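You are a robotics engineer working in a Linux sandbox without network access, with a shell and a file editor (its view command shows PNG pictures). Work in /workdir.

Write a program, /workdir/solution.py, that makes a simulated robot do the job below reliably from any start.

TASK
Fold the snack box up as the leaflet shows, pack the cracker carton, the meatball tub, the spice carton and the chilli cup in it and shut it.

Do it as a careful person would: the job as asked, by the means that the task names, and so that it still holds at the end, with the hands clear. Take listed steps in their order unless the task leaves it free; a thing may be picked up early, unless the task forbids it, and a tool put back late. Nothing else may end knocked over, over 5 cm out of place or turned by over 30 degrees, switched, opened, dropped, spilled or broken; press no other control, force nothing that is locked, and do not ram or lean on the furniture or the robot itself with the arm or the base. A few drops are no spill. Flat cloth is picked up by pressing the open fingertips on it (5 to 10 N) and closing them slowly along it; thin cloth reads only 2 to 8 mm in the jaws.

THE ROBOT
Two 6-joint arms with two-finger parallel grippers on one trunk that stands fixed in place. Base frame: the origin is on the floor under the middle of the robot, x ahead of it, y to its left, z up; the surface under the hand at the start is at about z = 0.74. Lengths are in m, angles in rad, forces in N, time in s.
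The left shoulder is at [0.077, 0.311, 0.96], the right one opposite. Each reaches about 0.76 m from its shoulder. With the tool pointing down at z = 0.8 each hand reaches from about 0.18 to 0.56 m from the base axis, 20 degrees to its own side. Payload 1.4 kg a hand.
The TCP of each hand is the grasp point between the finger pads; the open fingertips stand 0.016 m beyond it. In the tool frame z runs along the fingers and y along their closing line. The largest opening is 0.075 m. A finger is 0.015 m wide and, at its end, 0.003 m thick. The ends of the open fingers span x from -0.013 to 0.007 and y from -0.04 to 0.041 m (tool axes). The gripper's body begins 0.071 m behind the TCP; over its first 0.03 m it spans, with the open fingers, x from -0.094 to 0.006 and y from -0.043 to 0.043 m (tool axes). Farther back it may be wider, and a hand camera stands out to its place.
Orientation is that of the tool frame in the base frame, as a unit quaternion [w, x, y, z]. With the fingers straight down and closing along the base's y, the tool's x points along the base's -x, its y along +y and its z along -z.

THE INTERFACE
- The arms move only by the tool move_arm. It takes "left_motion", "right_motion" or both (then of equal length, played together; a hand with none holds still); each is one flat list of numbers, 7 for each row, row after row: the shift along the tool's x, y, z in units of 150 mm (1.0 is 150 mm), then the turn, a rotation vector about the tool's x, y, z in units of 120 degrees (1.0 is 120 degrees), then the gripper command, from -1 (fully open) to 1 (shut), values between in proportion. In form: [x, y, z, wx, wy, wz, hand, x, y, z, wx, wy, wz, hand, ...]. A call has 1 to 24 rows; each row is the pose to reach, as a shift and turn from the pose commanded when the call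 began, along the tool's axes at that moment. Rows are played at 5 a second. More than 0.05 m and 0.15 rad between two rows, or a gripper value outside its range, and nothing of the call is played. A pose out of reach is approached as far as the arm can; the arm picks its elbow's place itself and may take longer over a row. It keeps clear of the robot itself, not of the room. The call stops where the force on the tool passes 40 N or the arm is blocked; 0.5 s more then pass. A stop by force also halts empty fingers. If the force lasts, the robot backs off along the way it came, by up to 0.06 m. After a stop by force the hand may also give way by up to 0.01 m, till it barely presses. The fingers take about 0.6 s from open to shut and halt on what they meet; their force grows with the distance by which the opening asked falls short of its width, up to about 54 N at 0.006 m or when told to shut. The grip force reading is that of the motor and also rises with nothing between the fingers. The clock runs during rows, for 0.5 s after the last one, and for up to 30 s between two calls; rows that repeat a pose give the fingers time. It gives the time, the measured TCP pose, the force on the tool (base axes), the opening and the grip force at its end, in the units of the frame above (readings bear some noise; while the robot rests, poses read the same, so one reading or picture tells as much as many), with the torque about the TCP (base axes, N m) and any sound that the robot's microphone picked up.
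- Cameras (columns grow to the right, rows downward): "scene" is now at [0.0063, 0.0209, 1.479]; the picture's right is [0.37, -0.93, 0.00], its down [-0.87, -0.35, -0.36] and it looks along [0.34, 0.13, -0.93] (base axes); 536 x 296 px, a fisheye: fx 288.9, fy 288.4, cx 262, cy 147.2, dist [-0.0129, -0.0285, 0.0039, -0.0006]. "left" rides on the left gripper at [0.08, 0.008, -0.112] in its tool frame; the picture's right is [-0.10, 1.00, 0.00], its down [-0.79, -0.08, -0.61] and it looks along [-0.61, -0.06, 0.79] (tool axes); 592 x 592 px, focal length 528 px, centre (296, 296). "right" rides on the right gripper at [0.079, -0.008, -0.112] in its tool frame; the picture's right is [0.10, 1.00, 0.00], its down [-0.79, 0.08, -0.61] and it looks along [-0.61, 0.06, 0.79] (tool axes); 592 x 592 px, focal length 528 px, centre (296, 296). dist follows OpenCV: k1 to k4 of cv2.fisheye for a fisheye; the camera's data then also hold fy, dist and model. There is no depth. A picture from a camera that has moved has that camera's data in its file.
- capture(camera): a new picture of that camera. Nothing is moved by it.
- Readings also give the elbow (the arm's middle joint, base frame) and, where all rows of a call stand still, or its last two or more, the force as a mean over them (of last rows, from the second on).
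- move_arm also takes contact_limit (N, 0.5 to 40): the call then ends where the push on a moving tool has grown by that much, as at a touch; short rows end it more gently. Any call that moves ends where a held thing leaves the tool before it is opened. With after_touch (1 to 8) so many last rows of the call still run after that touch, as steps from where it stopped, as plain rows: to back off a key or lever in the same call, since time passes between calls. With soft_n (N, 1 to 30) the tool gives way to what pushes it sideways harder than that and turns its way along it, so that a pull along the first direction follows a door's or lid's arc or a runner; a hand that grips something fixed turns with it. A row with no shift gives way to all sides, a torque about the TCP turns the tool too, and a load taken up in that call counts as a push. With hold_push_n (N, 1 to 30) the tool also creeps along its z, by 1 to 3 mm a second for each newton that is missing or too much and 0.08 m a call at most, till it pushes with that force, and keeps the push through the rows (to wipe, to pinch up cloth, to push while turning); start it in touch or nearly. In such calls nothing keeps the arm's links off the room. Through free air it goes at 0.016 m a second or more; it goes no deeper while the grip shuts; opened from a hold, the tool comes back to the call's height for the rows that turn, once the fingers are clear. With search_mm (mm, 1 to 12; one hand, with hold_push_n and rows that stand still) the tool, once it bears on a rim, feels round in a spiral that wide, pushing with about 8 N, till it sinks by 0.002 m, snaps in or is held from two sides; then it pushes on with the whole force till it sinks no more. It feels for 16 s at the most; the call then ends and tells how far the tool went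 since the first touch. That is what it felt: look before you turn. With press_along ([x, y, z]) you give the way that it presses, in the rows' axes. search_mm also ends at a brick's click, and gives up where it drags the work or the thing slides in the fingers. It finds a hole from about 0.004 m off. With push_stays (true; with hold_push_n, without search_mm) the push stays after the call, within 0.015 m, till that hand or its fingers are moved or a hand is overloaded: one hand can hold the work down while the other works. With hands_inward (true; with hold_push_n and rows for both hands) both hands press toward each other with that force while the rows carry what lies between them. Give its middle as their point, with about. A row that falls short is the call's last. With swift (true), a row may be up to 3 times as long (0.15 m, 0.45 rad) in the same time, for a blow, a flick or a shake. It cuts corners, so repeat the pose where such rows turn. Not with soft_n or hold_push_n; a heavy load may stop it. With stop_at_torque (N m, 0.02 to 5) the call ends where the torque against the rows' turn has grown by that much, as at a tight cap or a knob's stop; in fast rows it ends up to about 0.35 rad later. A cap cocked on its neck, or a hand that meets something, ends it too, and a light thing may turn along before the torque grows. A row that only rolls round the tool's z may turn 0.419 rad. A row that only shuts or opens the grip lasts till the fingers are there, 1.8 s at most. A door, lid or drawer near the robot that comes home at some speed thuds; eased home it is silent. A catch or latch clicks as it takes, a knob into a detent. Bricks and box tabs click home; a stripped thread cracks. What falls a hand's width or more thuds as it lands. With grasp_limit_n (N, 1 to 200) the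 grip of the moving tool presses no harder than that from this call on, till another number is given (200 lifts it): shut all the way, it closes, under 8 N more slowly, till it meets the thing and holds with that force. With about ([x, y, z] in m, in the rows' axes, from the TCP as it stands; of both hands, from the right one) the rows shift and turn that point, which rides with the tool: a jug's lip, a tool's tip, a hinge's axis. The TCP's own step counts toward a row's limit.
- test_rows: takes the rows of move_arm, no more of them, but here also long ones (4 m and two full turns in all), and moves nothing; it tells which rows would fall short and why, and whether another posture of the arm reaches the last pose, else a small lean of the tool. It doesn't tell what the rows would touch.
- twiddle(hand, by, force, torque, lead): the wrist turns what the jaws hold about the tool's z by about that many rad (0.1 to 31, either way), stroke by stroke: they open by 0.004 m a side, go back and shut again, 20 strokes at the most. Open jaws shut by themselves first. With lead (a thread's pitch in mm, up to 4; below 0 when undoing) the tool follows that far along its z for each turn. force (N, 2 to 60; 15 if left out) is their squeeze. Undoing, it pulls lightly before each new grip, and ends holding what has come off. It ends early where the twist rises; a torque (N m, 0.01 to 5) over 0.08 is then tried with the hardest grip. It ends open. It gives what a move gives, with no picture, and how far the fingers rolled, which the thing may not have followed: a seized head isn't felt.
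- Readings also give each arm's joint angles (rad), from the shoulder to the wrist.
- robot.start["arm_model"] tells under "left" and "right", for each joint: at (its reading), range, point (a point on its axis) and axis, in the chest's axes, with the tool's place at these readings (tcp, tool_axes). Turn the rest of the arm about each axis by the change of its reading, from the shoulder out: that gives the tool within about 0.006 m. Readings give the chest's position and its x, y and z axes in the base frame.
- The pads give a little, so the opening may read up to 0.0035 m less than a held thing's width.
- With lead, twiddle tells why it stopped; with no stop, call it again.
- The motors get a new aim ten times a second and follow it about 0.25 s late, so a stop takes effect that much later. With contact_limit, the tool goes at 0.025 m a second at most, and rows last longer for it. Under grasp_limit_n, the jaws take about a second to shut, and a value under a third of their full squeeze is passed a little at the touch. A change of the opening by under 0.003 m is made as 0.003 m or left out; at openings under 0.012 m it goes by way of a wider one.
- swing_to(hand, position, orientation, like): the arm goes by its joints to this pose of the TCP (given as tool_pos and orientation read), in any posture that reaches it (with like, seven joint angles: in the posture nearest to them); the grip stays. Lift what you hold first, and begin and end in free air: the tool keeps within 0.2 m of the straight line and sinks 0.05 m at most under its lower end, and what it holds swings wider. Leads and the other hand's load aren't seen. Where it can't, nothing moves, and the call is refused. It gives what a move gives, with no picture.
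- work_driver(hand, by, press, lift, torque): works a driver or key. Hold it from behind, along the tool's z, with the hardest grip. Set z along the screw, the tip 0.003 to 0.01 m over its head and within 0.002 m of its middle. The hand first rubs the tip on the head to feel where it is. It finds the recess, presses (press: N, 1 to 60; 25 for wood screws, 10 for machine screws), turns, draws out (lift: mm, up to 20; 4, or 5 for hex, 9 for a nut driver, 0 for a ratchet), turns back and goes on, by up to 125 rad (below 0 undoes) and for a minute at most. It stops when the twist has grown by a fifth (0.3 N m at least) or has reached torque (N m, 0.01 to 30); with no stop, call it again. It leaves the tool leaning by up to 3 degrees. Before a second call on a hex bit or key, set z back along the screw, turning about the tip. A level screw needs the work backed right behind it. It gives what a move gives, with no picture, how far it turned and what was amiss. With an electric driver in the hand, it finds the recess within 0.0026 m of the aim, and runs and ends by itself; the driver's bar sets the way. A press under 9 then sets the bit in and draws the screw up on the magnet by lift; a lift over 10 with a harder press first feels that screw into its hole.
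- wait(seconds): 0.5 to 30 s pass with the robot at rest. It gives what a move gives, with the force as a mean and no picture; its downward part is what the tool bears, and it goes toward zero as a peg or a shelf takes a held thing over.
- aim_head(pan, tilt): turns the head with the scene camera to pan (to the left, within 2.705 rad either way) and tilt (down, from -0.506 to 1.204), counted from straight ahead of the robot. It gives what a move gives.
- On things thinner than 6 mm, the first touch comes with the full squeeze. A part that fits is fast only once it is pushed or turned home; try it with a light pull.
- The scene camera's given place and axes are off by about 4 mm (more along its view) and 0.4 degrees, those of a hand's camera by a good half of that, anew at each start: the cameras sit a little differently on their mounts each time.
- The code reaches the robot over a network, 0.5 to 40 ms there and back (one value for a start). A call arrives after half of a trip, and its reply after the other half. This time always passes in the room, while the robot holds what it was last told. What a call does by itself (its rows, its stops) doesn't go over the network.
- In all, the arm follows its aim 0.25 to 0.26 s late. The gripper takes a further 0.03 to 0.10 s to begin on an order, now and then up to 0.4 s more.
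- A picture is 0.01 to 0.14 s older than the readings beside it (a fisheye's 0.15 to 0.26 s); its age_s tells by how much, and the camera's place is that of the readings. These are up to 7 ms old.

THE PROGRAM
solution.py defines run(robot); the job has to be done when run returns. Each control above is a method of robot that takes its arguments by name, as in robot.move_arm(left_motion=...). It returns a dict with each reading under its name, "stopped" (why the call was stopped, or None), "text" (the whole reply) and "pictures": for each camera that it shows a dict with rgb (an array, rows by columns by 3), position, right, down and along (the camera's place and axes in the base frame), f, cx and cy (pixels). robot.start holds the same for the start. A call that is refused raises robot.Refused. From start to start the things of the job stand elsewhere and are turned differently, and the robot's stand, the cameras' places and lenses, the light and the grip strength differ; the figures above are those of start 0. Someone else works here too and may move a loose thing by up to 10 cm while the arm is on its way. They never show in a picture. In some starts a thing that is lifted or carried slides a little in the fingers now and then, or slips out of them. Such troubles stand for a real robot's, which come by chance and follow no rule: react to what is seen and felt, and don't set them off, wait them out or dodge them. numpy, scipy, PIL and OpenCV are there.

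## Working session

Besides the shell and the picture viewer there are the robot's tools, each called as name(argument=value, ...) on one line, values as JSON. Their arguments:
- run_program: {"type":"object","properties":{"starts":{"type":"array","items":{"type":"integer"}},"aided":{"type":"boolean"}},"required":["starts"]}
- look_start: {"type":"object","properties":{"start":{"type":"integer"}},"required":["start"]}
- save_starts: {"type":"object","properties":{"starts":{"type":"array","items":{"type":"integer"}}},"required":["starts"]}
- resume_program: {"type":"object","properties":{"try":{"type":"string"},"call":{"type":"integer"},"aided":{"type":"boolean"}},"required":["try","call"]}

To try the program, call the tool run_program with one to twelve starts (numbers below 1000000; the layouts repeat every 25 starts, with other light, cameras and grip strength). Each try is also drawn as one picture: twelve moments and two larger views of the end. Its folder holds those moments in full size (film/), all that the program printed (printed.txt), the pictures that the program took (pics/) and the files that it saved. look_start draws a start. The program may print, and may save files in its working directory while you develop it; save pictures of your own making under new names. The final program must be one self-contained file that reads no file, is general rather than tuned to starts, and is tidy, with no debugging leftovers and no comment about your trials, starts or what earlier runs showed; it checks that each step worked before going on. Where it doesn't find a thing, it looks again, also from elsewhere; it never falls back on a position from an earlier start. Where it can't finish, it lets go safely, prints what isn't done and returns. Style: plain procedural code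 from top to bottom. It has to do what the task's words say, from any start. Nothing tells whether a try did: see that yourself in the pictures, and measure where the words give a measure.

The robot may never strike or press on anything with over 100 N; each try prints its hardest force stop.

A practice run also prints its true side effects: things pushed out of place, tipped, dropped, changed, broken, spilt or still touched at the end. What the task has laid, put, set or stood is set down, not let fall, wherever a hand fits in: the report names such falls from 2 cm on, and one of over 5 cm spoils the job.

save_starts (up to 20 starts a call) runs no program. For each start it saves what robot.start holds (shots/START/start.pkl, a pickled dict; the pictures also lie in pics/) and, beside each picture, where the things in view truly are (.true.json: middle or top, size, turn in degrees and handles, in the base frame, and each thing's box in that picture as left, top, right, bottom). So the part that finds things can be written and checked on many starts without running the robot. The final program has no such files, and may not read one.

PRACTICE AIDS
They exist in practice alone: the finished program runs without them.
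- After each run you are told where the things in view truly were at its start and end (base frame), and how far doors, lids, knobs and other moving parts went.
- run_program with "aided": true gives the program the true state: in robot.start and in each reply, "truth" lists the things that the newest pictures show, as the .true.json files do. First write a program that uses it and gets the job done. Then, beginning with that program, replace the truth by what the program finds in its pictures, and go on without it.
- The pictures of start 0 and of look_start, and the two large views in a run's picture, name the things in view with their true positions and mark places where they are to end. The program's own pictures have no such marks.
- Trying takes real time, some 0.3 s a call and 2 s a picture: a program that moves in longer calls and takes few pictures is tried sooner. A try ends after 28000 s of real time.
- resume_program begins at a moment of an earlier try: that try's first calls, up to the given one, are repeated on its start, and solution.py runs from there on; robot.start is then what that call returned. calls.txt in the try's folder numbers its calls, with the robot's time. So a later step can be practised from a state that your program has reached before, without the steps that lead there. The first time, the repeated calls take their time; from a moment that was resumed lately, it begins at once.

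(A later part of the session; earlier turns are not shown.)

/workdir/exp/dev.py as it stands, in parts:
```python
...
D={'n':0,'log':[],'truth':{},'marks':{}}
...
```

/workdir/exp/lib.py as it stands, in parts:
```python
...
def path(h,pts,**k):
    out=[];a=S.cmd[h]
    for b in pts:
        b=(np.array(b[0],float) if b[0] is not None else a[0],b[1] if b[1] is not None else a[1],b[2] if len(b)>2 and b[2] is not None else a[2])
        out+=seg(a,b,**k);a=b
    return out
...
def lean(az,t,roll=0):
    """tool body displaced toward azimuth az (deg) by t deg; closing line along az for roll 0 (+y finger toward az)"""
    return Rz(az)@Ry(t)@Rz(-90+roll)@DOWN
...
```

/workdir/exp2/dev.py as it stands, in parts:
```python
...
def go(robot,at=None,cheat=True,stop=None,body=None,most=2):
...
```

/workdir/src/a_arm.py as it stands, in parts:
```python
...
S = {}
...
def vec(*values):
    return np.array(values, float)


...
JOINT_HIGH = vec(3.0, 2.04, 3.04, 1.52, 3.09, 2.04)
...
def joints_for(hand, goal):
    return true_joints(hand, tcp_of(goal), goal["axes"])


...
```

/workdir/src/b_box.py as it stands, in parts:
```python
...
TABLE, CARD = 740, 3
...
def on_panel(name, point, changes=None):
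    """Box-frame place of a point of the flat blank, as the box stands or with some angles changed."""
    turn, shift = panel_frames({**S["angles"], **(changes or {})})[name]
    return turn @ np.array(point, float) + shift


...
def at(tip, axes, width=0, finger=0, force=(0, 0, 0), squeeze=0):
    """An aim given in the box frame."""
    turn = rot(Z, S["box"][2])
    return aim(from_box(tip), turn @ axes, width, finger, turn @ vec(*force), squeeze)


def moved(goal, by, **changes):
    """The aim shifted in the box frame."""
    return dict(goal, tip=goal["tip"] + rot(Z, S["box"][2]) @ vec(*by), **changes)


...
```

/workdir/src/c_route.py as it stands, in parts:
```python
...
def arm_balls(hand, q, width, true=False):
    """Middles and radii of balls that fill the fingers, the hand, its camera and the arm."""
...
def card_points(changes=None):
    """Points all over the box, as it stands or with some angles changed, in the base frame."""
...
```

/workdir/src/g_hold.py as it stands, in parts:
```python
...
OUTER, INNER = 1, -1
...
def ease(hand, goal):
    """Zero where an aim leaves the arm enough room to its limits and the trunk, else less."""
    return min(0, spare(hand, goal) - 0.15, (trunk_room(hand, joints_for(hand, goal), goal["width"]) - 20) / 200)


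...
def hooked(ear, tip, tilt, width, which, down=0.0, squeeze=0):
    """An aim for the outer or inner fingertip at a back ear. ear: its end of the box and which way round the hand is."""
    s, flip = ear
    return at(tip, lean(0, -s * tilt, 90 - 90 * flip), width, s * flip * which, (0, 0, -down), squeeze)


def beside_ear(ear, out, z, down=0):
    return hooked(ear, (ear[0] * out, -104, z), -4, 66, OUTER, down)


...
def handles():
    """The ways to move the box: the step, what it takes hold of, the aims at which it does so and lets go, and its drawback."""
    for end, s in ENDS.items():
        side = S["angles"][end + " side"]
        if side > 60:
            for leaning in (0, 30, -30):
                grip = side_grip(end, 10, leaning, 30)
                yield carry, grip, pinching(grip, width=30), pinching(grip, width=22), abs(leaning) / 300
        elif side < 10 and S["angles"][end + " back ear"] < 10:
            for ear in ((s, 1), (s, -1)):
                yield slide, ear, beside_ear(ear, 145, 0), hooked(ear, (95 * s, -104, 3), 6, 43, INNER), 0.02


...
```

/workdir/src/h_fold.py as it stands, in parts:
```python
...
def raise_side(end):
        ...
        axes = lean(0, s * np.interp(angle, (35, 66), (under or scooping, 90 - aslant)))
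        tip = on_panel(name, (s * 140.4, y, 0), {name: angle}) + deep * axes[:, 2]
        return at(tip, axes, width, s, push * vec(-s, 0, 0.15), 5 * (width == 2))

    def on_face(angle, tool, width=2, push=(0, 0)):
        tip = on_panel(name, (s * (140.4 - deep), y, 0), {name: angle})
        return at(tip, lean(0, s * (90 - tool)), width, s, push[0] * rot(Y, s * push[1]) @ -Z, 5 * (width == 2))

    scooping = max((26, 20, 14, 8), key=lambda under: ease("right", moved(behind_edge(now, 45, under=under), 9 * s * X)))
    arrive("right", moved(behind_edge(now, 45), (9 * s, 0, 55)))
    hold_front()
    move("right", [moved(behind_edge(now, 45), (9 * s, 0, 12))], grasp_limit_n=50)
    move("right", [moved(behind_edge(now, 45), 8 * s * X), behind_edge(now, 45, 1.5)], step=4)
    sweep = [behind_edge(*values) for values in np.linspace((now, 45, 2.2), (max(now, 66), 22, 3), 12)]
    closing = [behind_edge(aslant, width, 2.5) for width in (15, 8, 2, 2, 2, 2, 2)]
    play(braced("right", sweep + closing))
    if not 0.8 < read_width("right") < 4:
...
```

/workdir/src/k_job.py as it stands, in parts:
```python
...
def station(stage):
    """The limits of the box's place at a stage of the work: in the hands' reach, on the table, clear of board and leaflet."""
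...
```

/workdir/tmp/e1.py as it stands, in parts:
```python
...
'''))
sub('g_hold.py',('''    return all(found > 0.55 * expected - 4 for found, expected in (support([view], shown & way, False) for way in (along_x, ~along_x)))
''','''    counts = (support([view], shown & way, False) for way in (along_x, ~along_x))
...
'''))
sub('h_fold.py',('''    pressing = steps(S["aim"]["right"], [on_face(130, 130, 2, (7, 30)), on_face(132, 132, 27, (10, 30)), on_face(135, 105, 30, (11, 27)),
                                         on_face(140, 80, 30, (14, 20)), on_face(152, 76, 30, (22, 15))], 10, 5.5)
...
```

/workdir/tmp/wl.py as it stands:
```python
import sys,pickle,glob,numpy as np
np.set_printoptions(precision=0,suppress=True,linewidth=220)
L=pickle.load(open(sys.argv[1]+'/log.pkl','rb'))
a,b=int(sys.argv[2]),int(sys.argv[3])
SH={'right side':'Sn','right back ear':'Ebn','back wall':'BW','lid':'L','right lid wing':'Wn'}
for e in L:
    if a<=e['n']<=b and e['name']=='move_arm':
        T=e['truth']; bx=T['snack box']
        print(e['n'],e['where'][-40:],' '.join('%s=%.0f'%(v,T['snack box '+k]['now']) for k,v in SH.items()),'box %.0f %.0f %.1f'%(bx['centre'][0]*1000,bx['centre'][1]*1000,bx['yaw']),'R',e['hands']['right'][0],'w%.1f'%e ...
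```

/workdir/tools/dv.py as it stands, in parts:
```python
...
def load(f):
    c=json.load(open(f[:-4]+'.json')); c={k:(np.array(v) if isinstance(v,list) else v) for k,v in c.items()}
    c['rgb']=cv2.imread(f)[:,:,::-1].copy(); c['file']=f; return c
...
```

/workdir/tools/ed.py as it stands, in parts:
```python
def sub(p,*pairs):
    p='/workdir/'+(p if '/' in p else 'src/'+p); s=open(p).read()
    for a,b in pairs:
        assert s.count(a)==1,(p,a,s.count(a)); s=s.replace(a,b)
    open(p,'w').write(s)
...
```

```bash
cd /workdir; ls runs/106_start18; python tmp/wl.py runs/106_start18 128 137 | cut -c1-190;  python tmp/wl.py runs/106_start18 156 161| cut -c1-190; python tmp/wl.py runs/106_start18 205 210| cut -c1-190; python tmp/wl.py runs/106_start18 254 258| cut -c1-190; python tmp/wl.py runs/106_start18 283 288| cut -c1-190; grep survey runs/106_start18/log.txt
```

```text
calls.txt
film.png
fit060.pkl
fit1062.pkl
fit147.pkl
fit173.pkl
fit196.pkl
fit222.pkl
fit245.pkl
fit274.pkl
fit301.pkl
fit317.pkl
fit349.pkl
fit376.pkl
fit402.pkl
fit427.pkl
fit455.pkl
fit471.pkl
fit535.pkl
fit561.pkl
fit582.pkl
fit607.pkl
fit628.pkl
fit647.pkl
fit673.pkl
fit694.pkl
fit723.pkl
fit750.pkl
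fit770.pkl
fit799.pkl
fit825.pkl
fit852.pkl
fit872.pkl
fit900.pkl
fit919.pkl
log.pkl
log.txt
marks.pkl
printed.txt
solution.py
128 lift_side:9>catch_ear:108 Sn=1 Ebn=1 BW=-0 L=0 Wn=0 box 478 -246 -179.0 R [-115. -105.    3.] w47.9 aim [-102. -104.    3.] F [ -1.  -1. -10.]
129 lift_side:9>catch_ear:113 Sn=0 Ebn=-0 BW=-0 L=0 Wn=0 box 478 -246 -179.0 R [-116. -106.    0.] w42.6 aim [ -96. -105.    1.] F [-0. -0. -8.]
130 lift_side:9>catch_ear:119 Sn=5 Ebn=-0 BW=-0 L=0 Wn=0 box 478 -246 -179.0 R [-116. -105.    3.] w42.6 aim [ -95. -106.    2.] F [ -0.  -0. -10.]
131 lift_side:11 Sn=11 Ebn=-0 BW=-0 L=0 Wn=0 box 478 -246 -179.0 R [-116. -106.    5.] w42.6 aim [ -95. -106.    3.] F [-0. -0. -6.]
132 lift_side:11 Sn=24 Ebn=-1 BW=-0 L=0 Wn=0 box 479 -246 -179.0 R [-114. -105.   11.] w42.6 aim [ -95. -106.    4.] F [ 0. -1.  0.]
133 lift_side:11 Sn=34 Ebn=-1 BW=-1 L=1 Wn=0 box 479 -246 -179.0 R [-112. -105.   16.] w42.6 aim [ -95. -106.    5.] F [ 0. -1. -0.]
134 lift_side:11 Sn=34 Ebn=-1 BW=-1 L=1 Wn=0 box 479 -246 -179.0 R [-112. -106.   16.] w42.6 aim [ -95. -106.    6.] F [ 0. -0. -0.]
135 lift_side:13 Sn=34 Ebn=-1 BW=-2 L=0 Wn=0 box 479 -246 -179.0 R [-111. -105.   18.] w42.6 aim [ -94. -106.    5.] F [-0. -0. -0.]
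136 lift_side:14 Sn=15 Ebn=1 BW=-0 L=0 Wn=0 box 479 -246 -179.0 R [-104. -106.   64.] w50.4 aim [ -79. -106.   62.] F [-0. -0.  1.]
137 lift_side:17>let_go:70 Sn=15 Ebn=1 BW=-0 L=0 Wn=0 box 479 -246 -179.0 R [-105. -106.   64.] w50.4 aim [ -79. -106.   62.] F [ 0. -0.  1.]
156 raise_side:36>hold_front:49>press:32 Sn=15 Ebn=1 BW=-0 L=0 Wn=0 box 479 -246 -179.0 R [-126.  -41.   60.] w45.4 aim [-125.  -40.   60.] F [-0. -0.  0.]
157 raise_side:37 Sn=15 Ebn=1 BW=-0 L=0 Wn=0 box 479 -246 -179.0 R [-125.  -40.   17.] w45.4 aim [-147.  -40.   14.] F [-0. -0.  1.]
158 raise_side:38 Sn=14 Ebn=1 BW=-0 L=0 Wn=0 box 479 -246 -179.0 R [-113.  -40.    5.] w45.4 aim [-138.  -40.    2.] F [ 1. -0.  0.]
159 raise_side:41 Sn=14 Ebn=1 BW=-0 L=0 Wn=0 box 499 -243 -172.0 R [-75. -47.  47.] w0.0 aim [-98. -40.  40.] F [0. 1. 0.]
160 free_hands:27>let_go:70 Sn=14 Ebn=1 BW=-0 L=0 Wn=0 box 498 -243 -172.0 R [-75. -47.  47.] w0.0 aim [-98. -40.  40.] F [0. 1. 0.]
161 free_hands:27>let_go:74 Sn=14 Ebn=1 BW=-0 L=0 Wn=0 box 498 -242 -172.0 R [-75. -47.  47.] w0.0 aim [-98. -40.  40.] F [0. 1. 0.]
205 raise_side:36>hold_front:49>press:32 Sn=15 Ebn=-1 BW=-0 L=0 Wn=0 box 475 -244 -179.0 R [-127.  -39.   60.] w44.5 aim [-125.  -40.   60.] F [ 0. -0. -0.]
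206 raise_side:37 Sn=15 Ebn=-1 BW=-0 L=0 Wn=0 box 475 -244 -179.0 R [-128.  -41.   18.] w44.5 aim [-147.  -40.   14.] F [ 0. -0.  0.]
207 raise_side:38 Sn=15 Ebn=-1 BW=-0 L=0 Wn=0 box 475 -244 -179.0 R [-114.  -40.    7.] w44.5 aim [-138.  -40.    2.] F [ 1.  0. -0.]
208 raise_side:41 Sn=14 Ebn=-1 BW=-0 L=-0 Wn=0 box 494 -240 -172.0 R [-76. -47.  47.] w0.0 aim [-98. -40.  40.] F [0. 1. 0.]
209 free_hands:27>let_go:70 Sn=14 Ebn=-1 BW=-0 L=0 Wn=0 box 494 -241 -172.0 R [-76. -47.  47.] w0.0 aim [-98. -40.  40.] F [0. 1. 1.]
210 free_hands:27>let_go:74 Sn=14 Ebn=-1 BW=-0 L=0 Wn=0 box 494 -241 -172.0 R [-76. -47.  47.] w0.0 aim [-98. -40.  40.] F [0. 1. 1.]
254 raise_side:36>hold_front:49>press:32 Sn=15 Ebn=-1 BW=-0 L=0 Wn=0 box 473 -244 -180.0 R [-127.  -39.   58.] w43.7 aim [-124.  -40.   60.] F [-1. -1.  3.]
255 raise_side:37 Sn=15 Ebn=-1 BW=-0 L=0 Wn=0 box 473 -244 -180.0 R [-126.  -41.   17.] w43.7 aim [-147.  -40.   14.] F [ 0.  0. -0.]
256 raise_side:38 Sn=15 Ebn=-1 BW=-0 L=0 Wn=0 box 473 -244 -180.0 R [-114.  -42.    6.] w44.0 aim [-138.  -40.    2.] F [1. 0. 1.]
257 raise_side:41 Sn=15 Ebn=-1 BW=0 L=-1 Wn=0 box 492 -242 -173.0 R [-80. -46.  45.] w0.0 aim 0 F 0
283 raise_side:36>hold_front:49>press:32 Sn=15 Ebn=-1 BW=0 L=-0 Wn=0 box 491 -241 -173.0 R [-126.  -39.   59.] w45.1 aim [-125.  -40.   60.] F [-0. -0.  1.]
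284 raise_side:37 Sn=15 Ebn=-1 BW=0 L=-0 Wn=0 box 491 -241 -173.0 R [-125.  -40.   18.] w45.1 aim [-147.  -40.   14.] F [ 0.  0. -1.]
285 raise_side:38 Sn=16 Ebn=-1 BW=0 L=-0 Wn=0 box 492 -241 -173.0 R [-113.  -41.    5.] w45.1 aim [-138.  -40.    2.] F [1. 0. 0.]
286 raise_side:41 Sn=75 Ebn=-1 BW=-0 L=-0 Wn=0 box 501 -239 -170.0 R [-90. -43.  43.] w2.8 aim [-98. -40.  39.] F [ 2.  0. -1.]
287 raise_side:44 Sn=109 Ebn=-1 BW=0 L=-0 Wn=0 box 501 -239 -171.0 R [-66. -42.  42.] w2.8 aim [-68. -40.  32.] F [-1.  0. -6.]
288 raise_side:47 Sn=144 Ebn=-15 BW=0 L=-0 Wn=0 box 501 -239 -170.0 R [-39. -43.  25.] w30.5 aim [-58. -40.  21.] F [  5.   0. -21.]
6 survey edge 288 board low -10 leaflet [ 645.8 -562. ] [ 704.2 -146. ] box [ 486.4 -231.   -12.8]  box 496 -228 y-13 z0 t0
```

```bash
cd /workdir; cat > tmp/q.py <<'E'
import sys,pickle,glob,numpy as np
for _f in sorted(glob.glob('/workdir/src/*.py')): exec(compile(open(_f).read(),_f,'exec'),globals())
np.set_printoptions(precision=2,suppress=True,linewidth=200)
M=pickle.load(open('runs/129_start1018/marks.pkl','rb'))
k=min(k for k in M if k>=146); S.update(M[k][0]); S['reply']=M[k][1]
print(S['box'],S['edge'],S['angles']['near side'],station('near side'),S['things']['leaflet'][:,0].min())
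s=-1;name='near side'
for bx in (400,440,460,477,490):
  for yaw in (0,):
    S['box']=vec(bx,-247,yaw)
    out=[]
    for y in (-70,-40,0,40):
      now=16; deep=min(19, 49 * np.sin(np.radians(now)) - 2)
      r=[]
      for under in (38,32,26,20,14,8):
        axes=lean(0,s*under); tip=on_panel(name,(s*140.4,y,0),{name:now})+deep*axes[:,2]
        r.append(ease('right',moved(at(tip,axes,45,s),9*s*X)))
      print(bx,y,vec(*r))
    print('  lift', [ (t,joints_for('right',hooked((-1,1),(-94,-104,3),t,43,INNER)).round(2)) for t in (40,48)], JOINT_HIGH)
E
python tmp/q.py
```

```text
[ 478.63 -246.15    0.34] 297 15.28629246075894 (array([ 459. , -255.6,   -5. ]), array([ 487. , -230.6,    5. ])) 655.7736487983863
400 -70 [-0.23 -0.15 -0.07 -0.03  0.    0.  ]
400 -40 [-0.29 -0.2  -0.1  -0.03  0.    0.  ]
400 0 [-0.31 -0.21 -0.11 -0.03  0.    0.  ]
400 40 [-0.26 -0.17 -0.08 -0.03  0.    0.  ]
  lift [(40, array([-0.24,  0.91,  1.64,  1.34,  1.79,  1.38])), (48, array([-0.23,  1.05,  1.46,  1.52,  1.81,  1.41]))] [3.   2.04 3.04 1.52 3.09 2.04]
440 -70 [-0.1  -0.01  0.    0.    0.    0.  ]
440 -40 [-0.14 -0.04  0.    0.    0.    0.  ]
440 0 [-0.15 -0.06  0.    0.    0.    0.  ]
440 40 [-0.11 -0.02  0.    0.    0.    0.  ]
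  lift [(40, array([-0.22,  1.03,  1.38,  1.47,  1.77,  1.4 ])), (48, array([-0.2 ,  1.19,  1.16,  1.68,  1.79,  1.43]))] [3.   2.04 3.04 1.52 3.09 2.04]
460 -70 [-0.02  0.    0.    0.    0.    0.  ]
460 -40 [-0.06  0.    0.    0.    0.    0.  ]
460 0 [-0.07  0.    0.    0.    0.    0.  ]
460 40 [-0.04  0.    0.    0.    0.    0.  ]
  lift [(40, array([-0.21,  1.1 ,  1.23,  1.55,  1.77,  1.4 ])), (48, array([-0.19,  1.28,  0.97,  1.78,  1.78,  1.43]))] [3.   2.04 3.04 1.52 3.09 2.04]
477 -70 [0. 0. 0. 0. 0. 0.]
477 -40 [0. 0. 0. 0. 0. 0.]
477 0 [-0.  0.  0.  0.  0.  0.]
477 40 [0. 0. 0. 0. 0. 0.]
  lift [(40, array([-0.2 ,  1.17,  1.09,  1.63,  1.76,  1.41])), (48, array([-0.19,  1.37,  0.77,  1.89,  1.77,  1.44]))] [3.   2.04 3.04 1.52 3.09 2.04]
490 -70 [0. 0. 0. 0. 0. 0.]
490 -40 [0. 0. 0. 0. 0. 0.]
490 0 [0. 0. 0. 0. 0. 0.]
490 40 [0. 0. 0. 0. 0. 0.]
  lift [(40, array([-0.19,  1.23,  0.96,  1.7 ,  1.76,  1.42])), (48, array([-0.18,  1.49,  0.52,  2.02,  1.77,  1.44]))] [3.   2.04 3.04 1.52 3.09 2.04]
```

```bash
cd /workdir; cat tools/ed.py | head -20; cat > tmp/q.py <<'E'
import sys,pickle,glob,numpy as np
for _f in sorted(glob.glob('/workdir/src/*.py')): exec(compile(open(_f).read(),_f,'exec'),globals())
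np.set_printoptions(precision=2,suppress=True,linewidth=200)
M=pickle.load(open('runs/129_start1018/marks.pkl','rb'))
k=min(k for k in M if k>=146); S.update(M[k][0]); S['reply']=M[k][1]
def comfort(goal):
    card, (middles, radii) = card_points(), arm_balls("right", joints_for("right", goal), goal["width"], true=True)
    things = KDTree(np.vstack([*S["things"].values(), card[card[:, 2] > TABLE + 60]]))
    return ease("right", goal), ((things.query(middles)[0] - radii).min() - 25) / 100
for box in ((510,-243,7),(495,-243,7),(473,-243,0)):
    S['box']=vec(*box)
    for ear in ((1,1),(1,-1),(-1,1),(-1,-1)):
        g=beside_ear(ear,145,0); print(box,ear,vec(*comfort(g)),(g['tip'][0]-S['edge']-15)/100,g['tip'])
name='far side';s=1
for bx in (360,380,400):
    S['box']=vec(bx,-240,0); r=[]
    for under in (38,32,26,20,14,8):
        axes=lean(0,s*under); tip=on_panel(name,(s*140.4,-40,0),{name:20})+14*axes[:,2]
        r.append(ease('right',moved(at(tip,axes,45,s),9*s*X)))
    print(bx,vec(*r))
E
python tmp/q.py
```

```text
def sub(p,*pairs):
    p='/workdir/'+(p if '/' in p else 'src/'+p); s=open(p).read()
    for a,b in pairs:
        assert s.count(a)==1,(p,a,s.count(a)); s=s.replace(a,b)
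    open(p,'w').write(s)
def between(p,a,b,new):
    p='/workdir/'+(p if '/' in p else 'src/'+p); s=open(p).read(); i=s.index(a); j=s.index(b,i) if b else len(s)
    open(p,'w').write(s[:i]+new+s[j:])
(510, -243, 7) (1, 1) [-0.27  0.55] 3.54593603702127 [ 666.59 -328.55  740.  ]
(510, -243, 7) (1, -1) [-0.27  0.46] 3.54593603702127 [ 666.59 -328.55  740.  ]
(510, -243, 7) (-1, 1) [0.  1.9] 0.6675521972614366 [ 378.76 -363.9   740.  ]
(510, -243, 7) (-1, -1) [0.   2.05] 0.6675521972614366 [ 378.76 -363.9   740.  ]
(495, -243, 7) (1, 1) [-0.27  0.56] 3.39593603702127 [ 651.59 -328.55  740.  ]
(495, -243, 7) (1, -1) [-0.27  0.46] 3.39593603702127 [ 651.59 -328.55  740.  ]
(495, -243, 7) (-1, 1) [0.   2.03] 0.5175521972614365 [ 363.76 -363.9   740.  ]
(495, -243, 7) (-1, -1) [0.  2.2] 0.5175521972614365 [ 363.76 -363.9   740.  ]
(473, -243, 0) (1, 1) [-0.27  0.55] 3.06 [ 618. -347.  740.]
(473, -243, 0) (1, -1) [-0.27  0.49] 3.06 [ 618. -347.  740.]
(473, -243, 0) (-1, 1) [0.   2.45] 0.16 [ 328. -347.  740.]
(473, -243, 0) (-1, -1) [0.   2.34] 0.16 [ 328. -347.  740.]
360 [-0.69 -0.61 -0.52 -0.17  0.    0.  ]
380 [-0.69 -0.61 -0.52 -0.43 -0.04  0.  ]
400 [-0.69 -0.6  -0.52 -0.43 -0.25  0.  ]
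71:Run 137 (sol_136, unaided 112-123): 10/12. FAILED 118 (near side not caught twice, then slide blocked x7, 2x 40 N) and 122 (near wing stays at 46). 112: 5 retries in shutting; 117: held thing left tool; 115 missed ear. Last ten = 8/10 -> must go on. Machine
```

```bash
cd /workdir; python - <<'E'
import sys; sys.path.insert(0,'tools')
from ed import *
sub('h_fold.py',('max((26, 20, 14, 8), key','max((38, 32, 26, 20, 14, 8), key'))
sub('g_hold.py',('''        elif side < 10 and S["angles"][end + " back ear"] < 10:
            for ear in ((s, 1), (s, -1)):
                yield slide, ear, beside_ear(ear, 145, 0), hooked(ear, (95 * s, -104, 3), 6, 43, INNER), 0.02''',
'''        elif side < 20 and S["angles"][end + " back ear"] < 10:
            for ear in ((s, 1), (s, -1)):
                yield slide, ear, beside_ear(ear, 145, 0), hooked(ear, (95 * s, -104, 3), 6, 43, INNER), 0.02 + (side > 10) / 10'''))
E
cat > solution.py <<'E'
import sys; sys.path.insert(0,'/workdir/exp2')
import dev
_s=dev.survey
def survey():
    _s(); dev.D['stop']='turn_front_ear' if dev.S['edge']>280 else 'turn_flap'
dev.survey=survey
def run(robot): dev.go(robot,most=9,cheat=False)
E
cp solution.py tmp/stub138.py; grep -h survey runs/130_start1022/log.txt runs/130_start1010/log.txt runs/129_start1005/log.txt runs/130_start1021/log.txt| cut -c1-40
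```

```text
6 survey edge 243 board low 106 leaflet 
6 survey edge 309 board low 115 leaflet 
6 survey edge 303 board low 86 leaflet [
6 survey edge 291 board low 2 leaflet [ 
```

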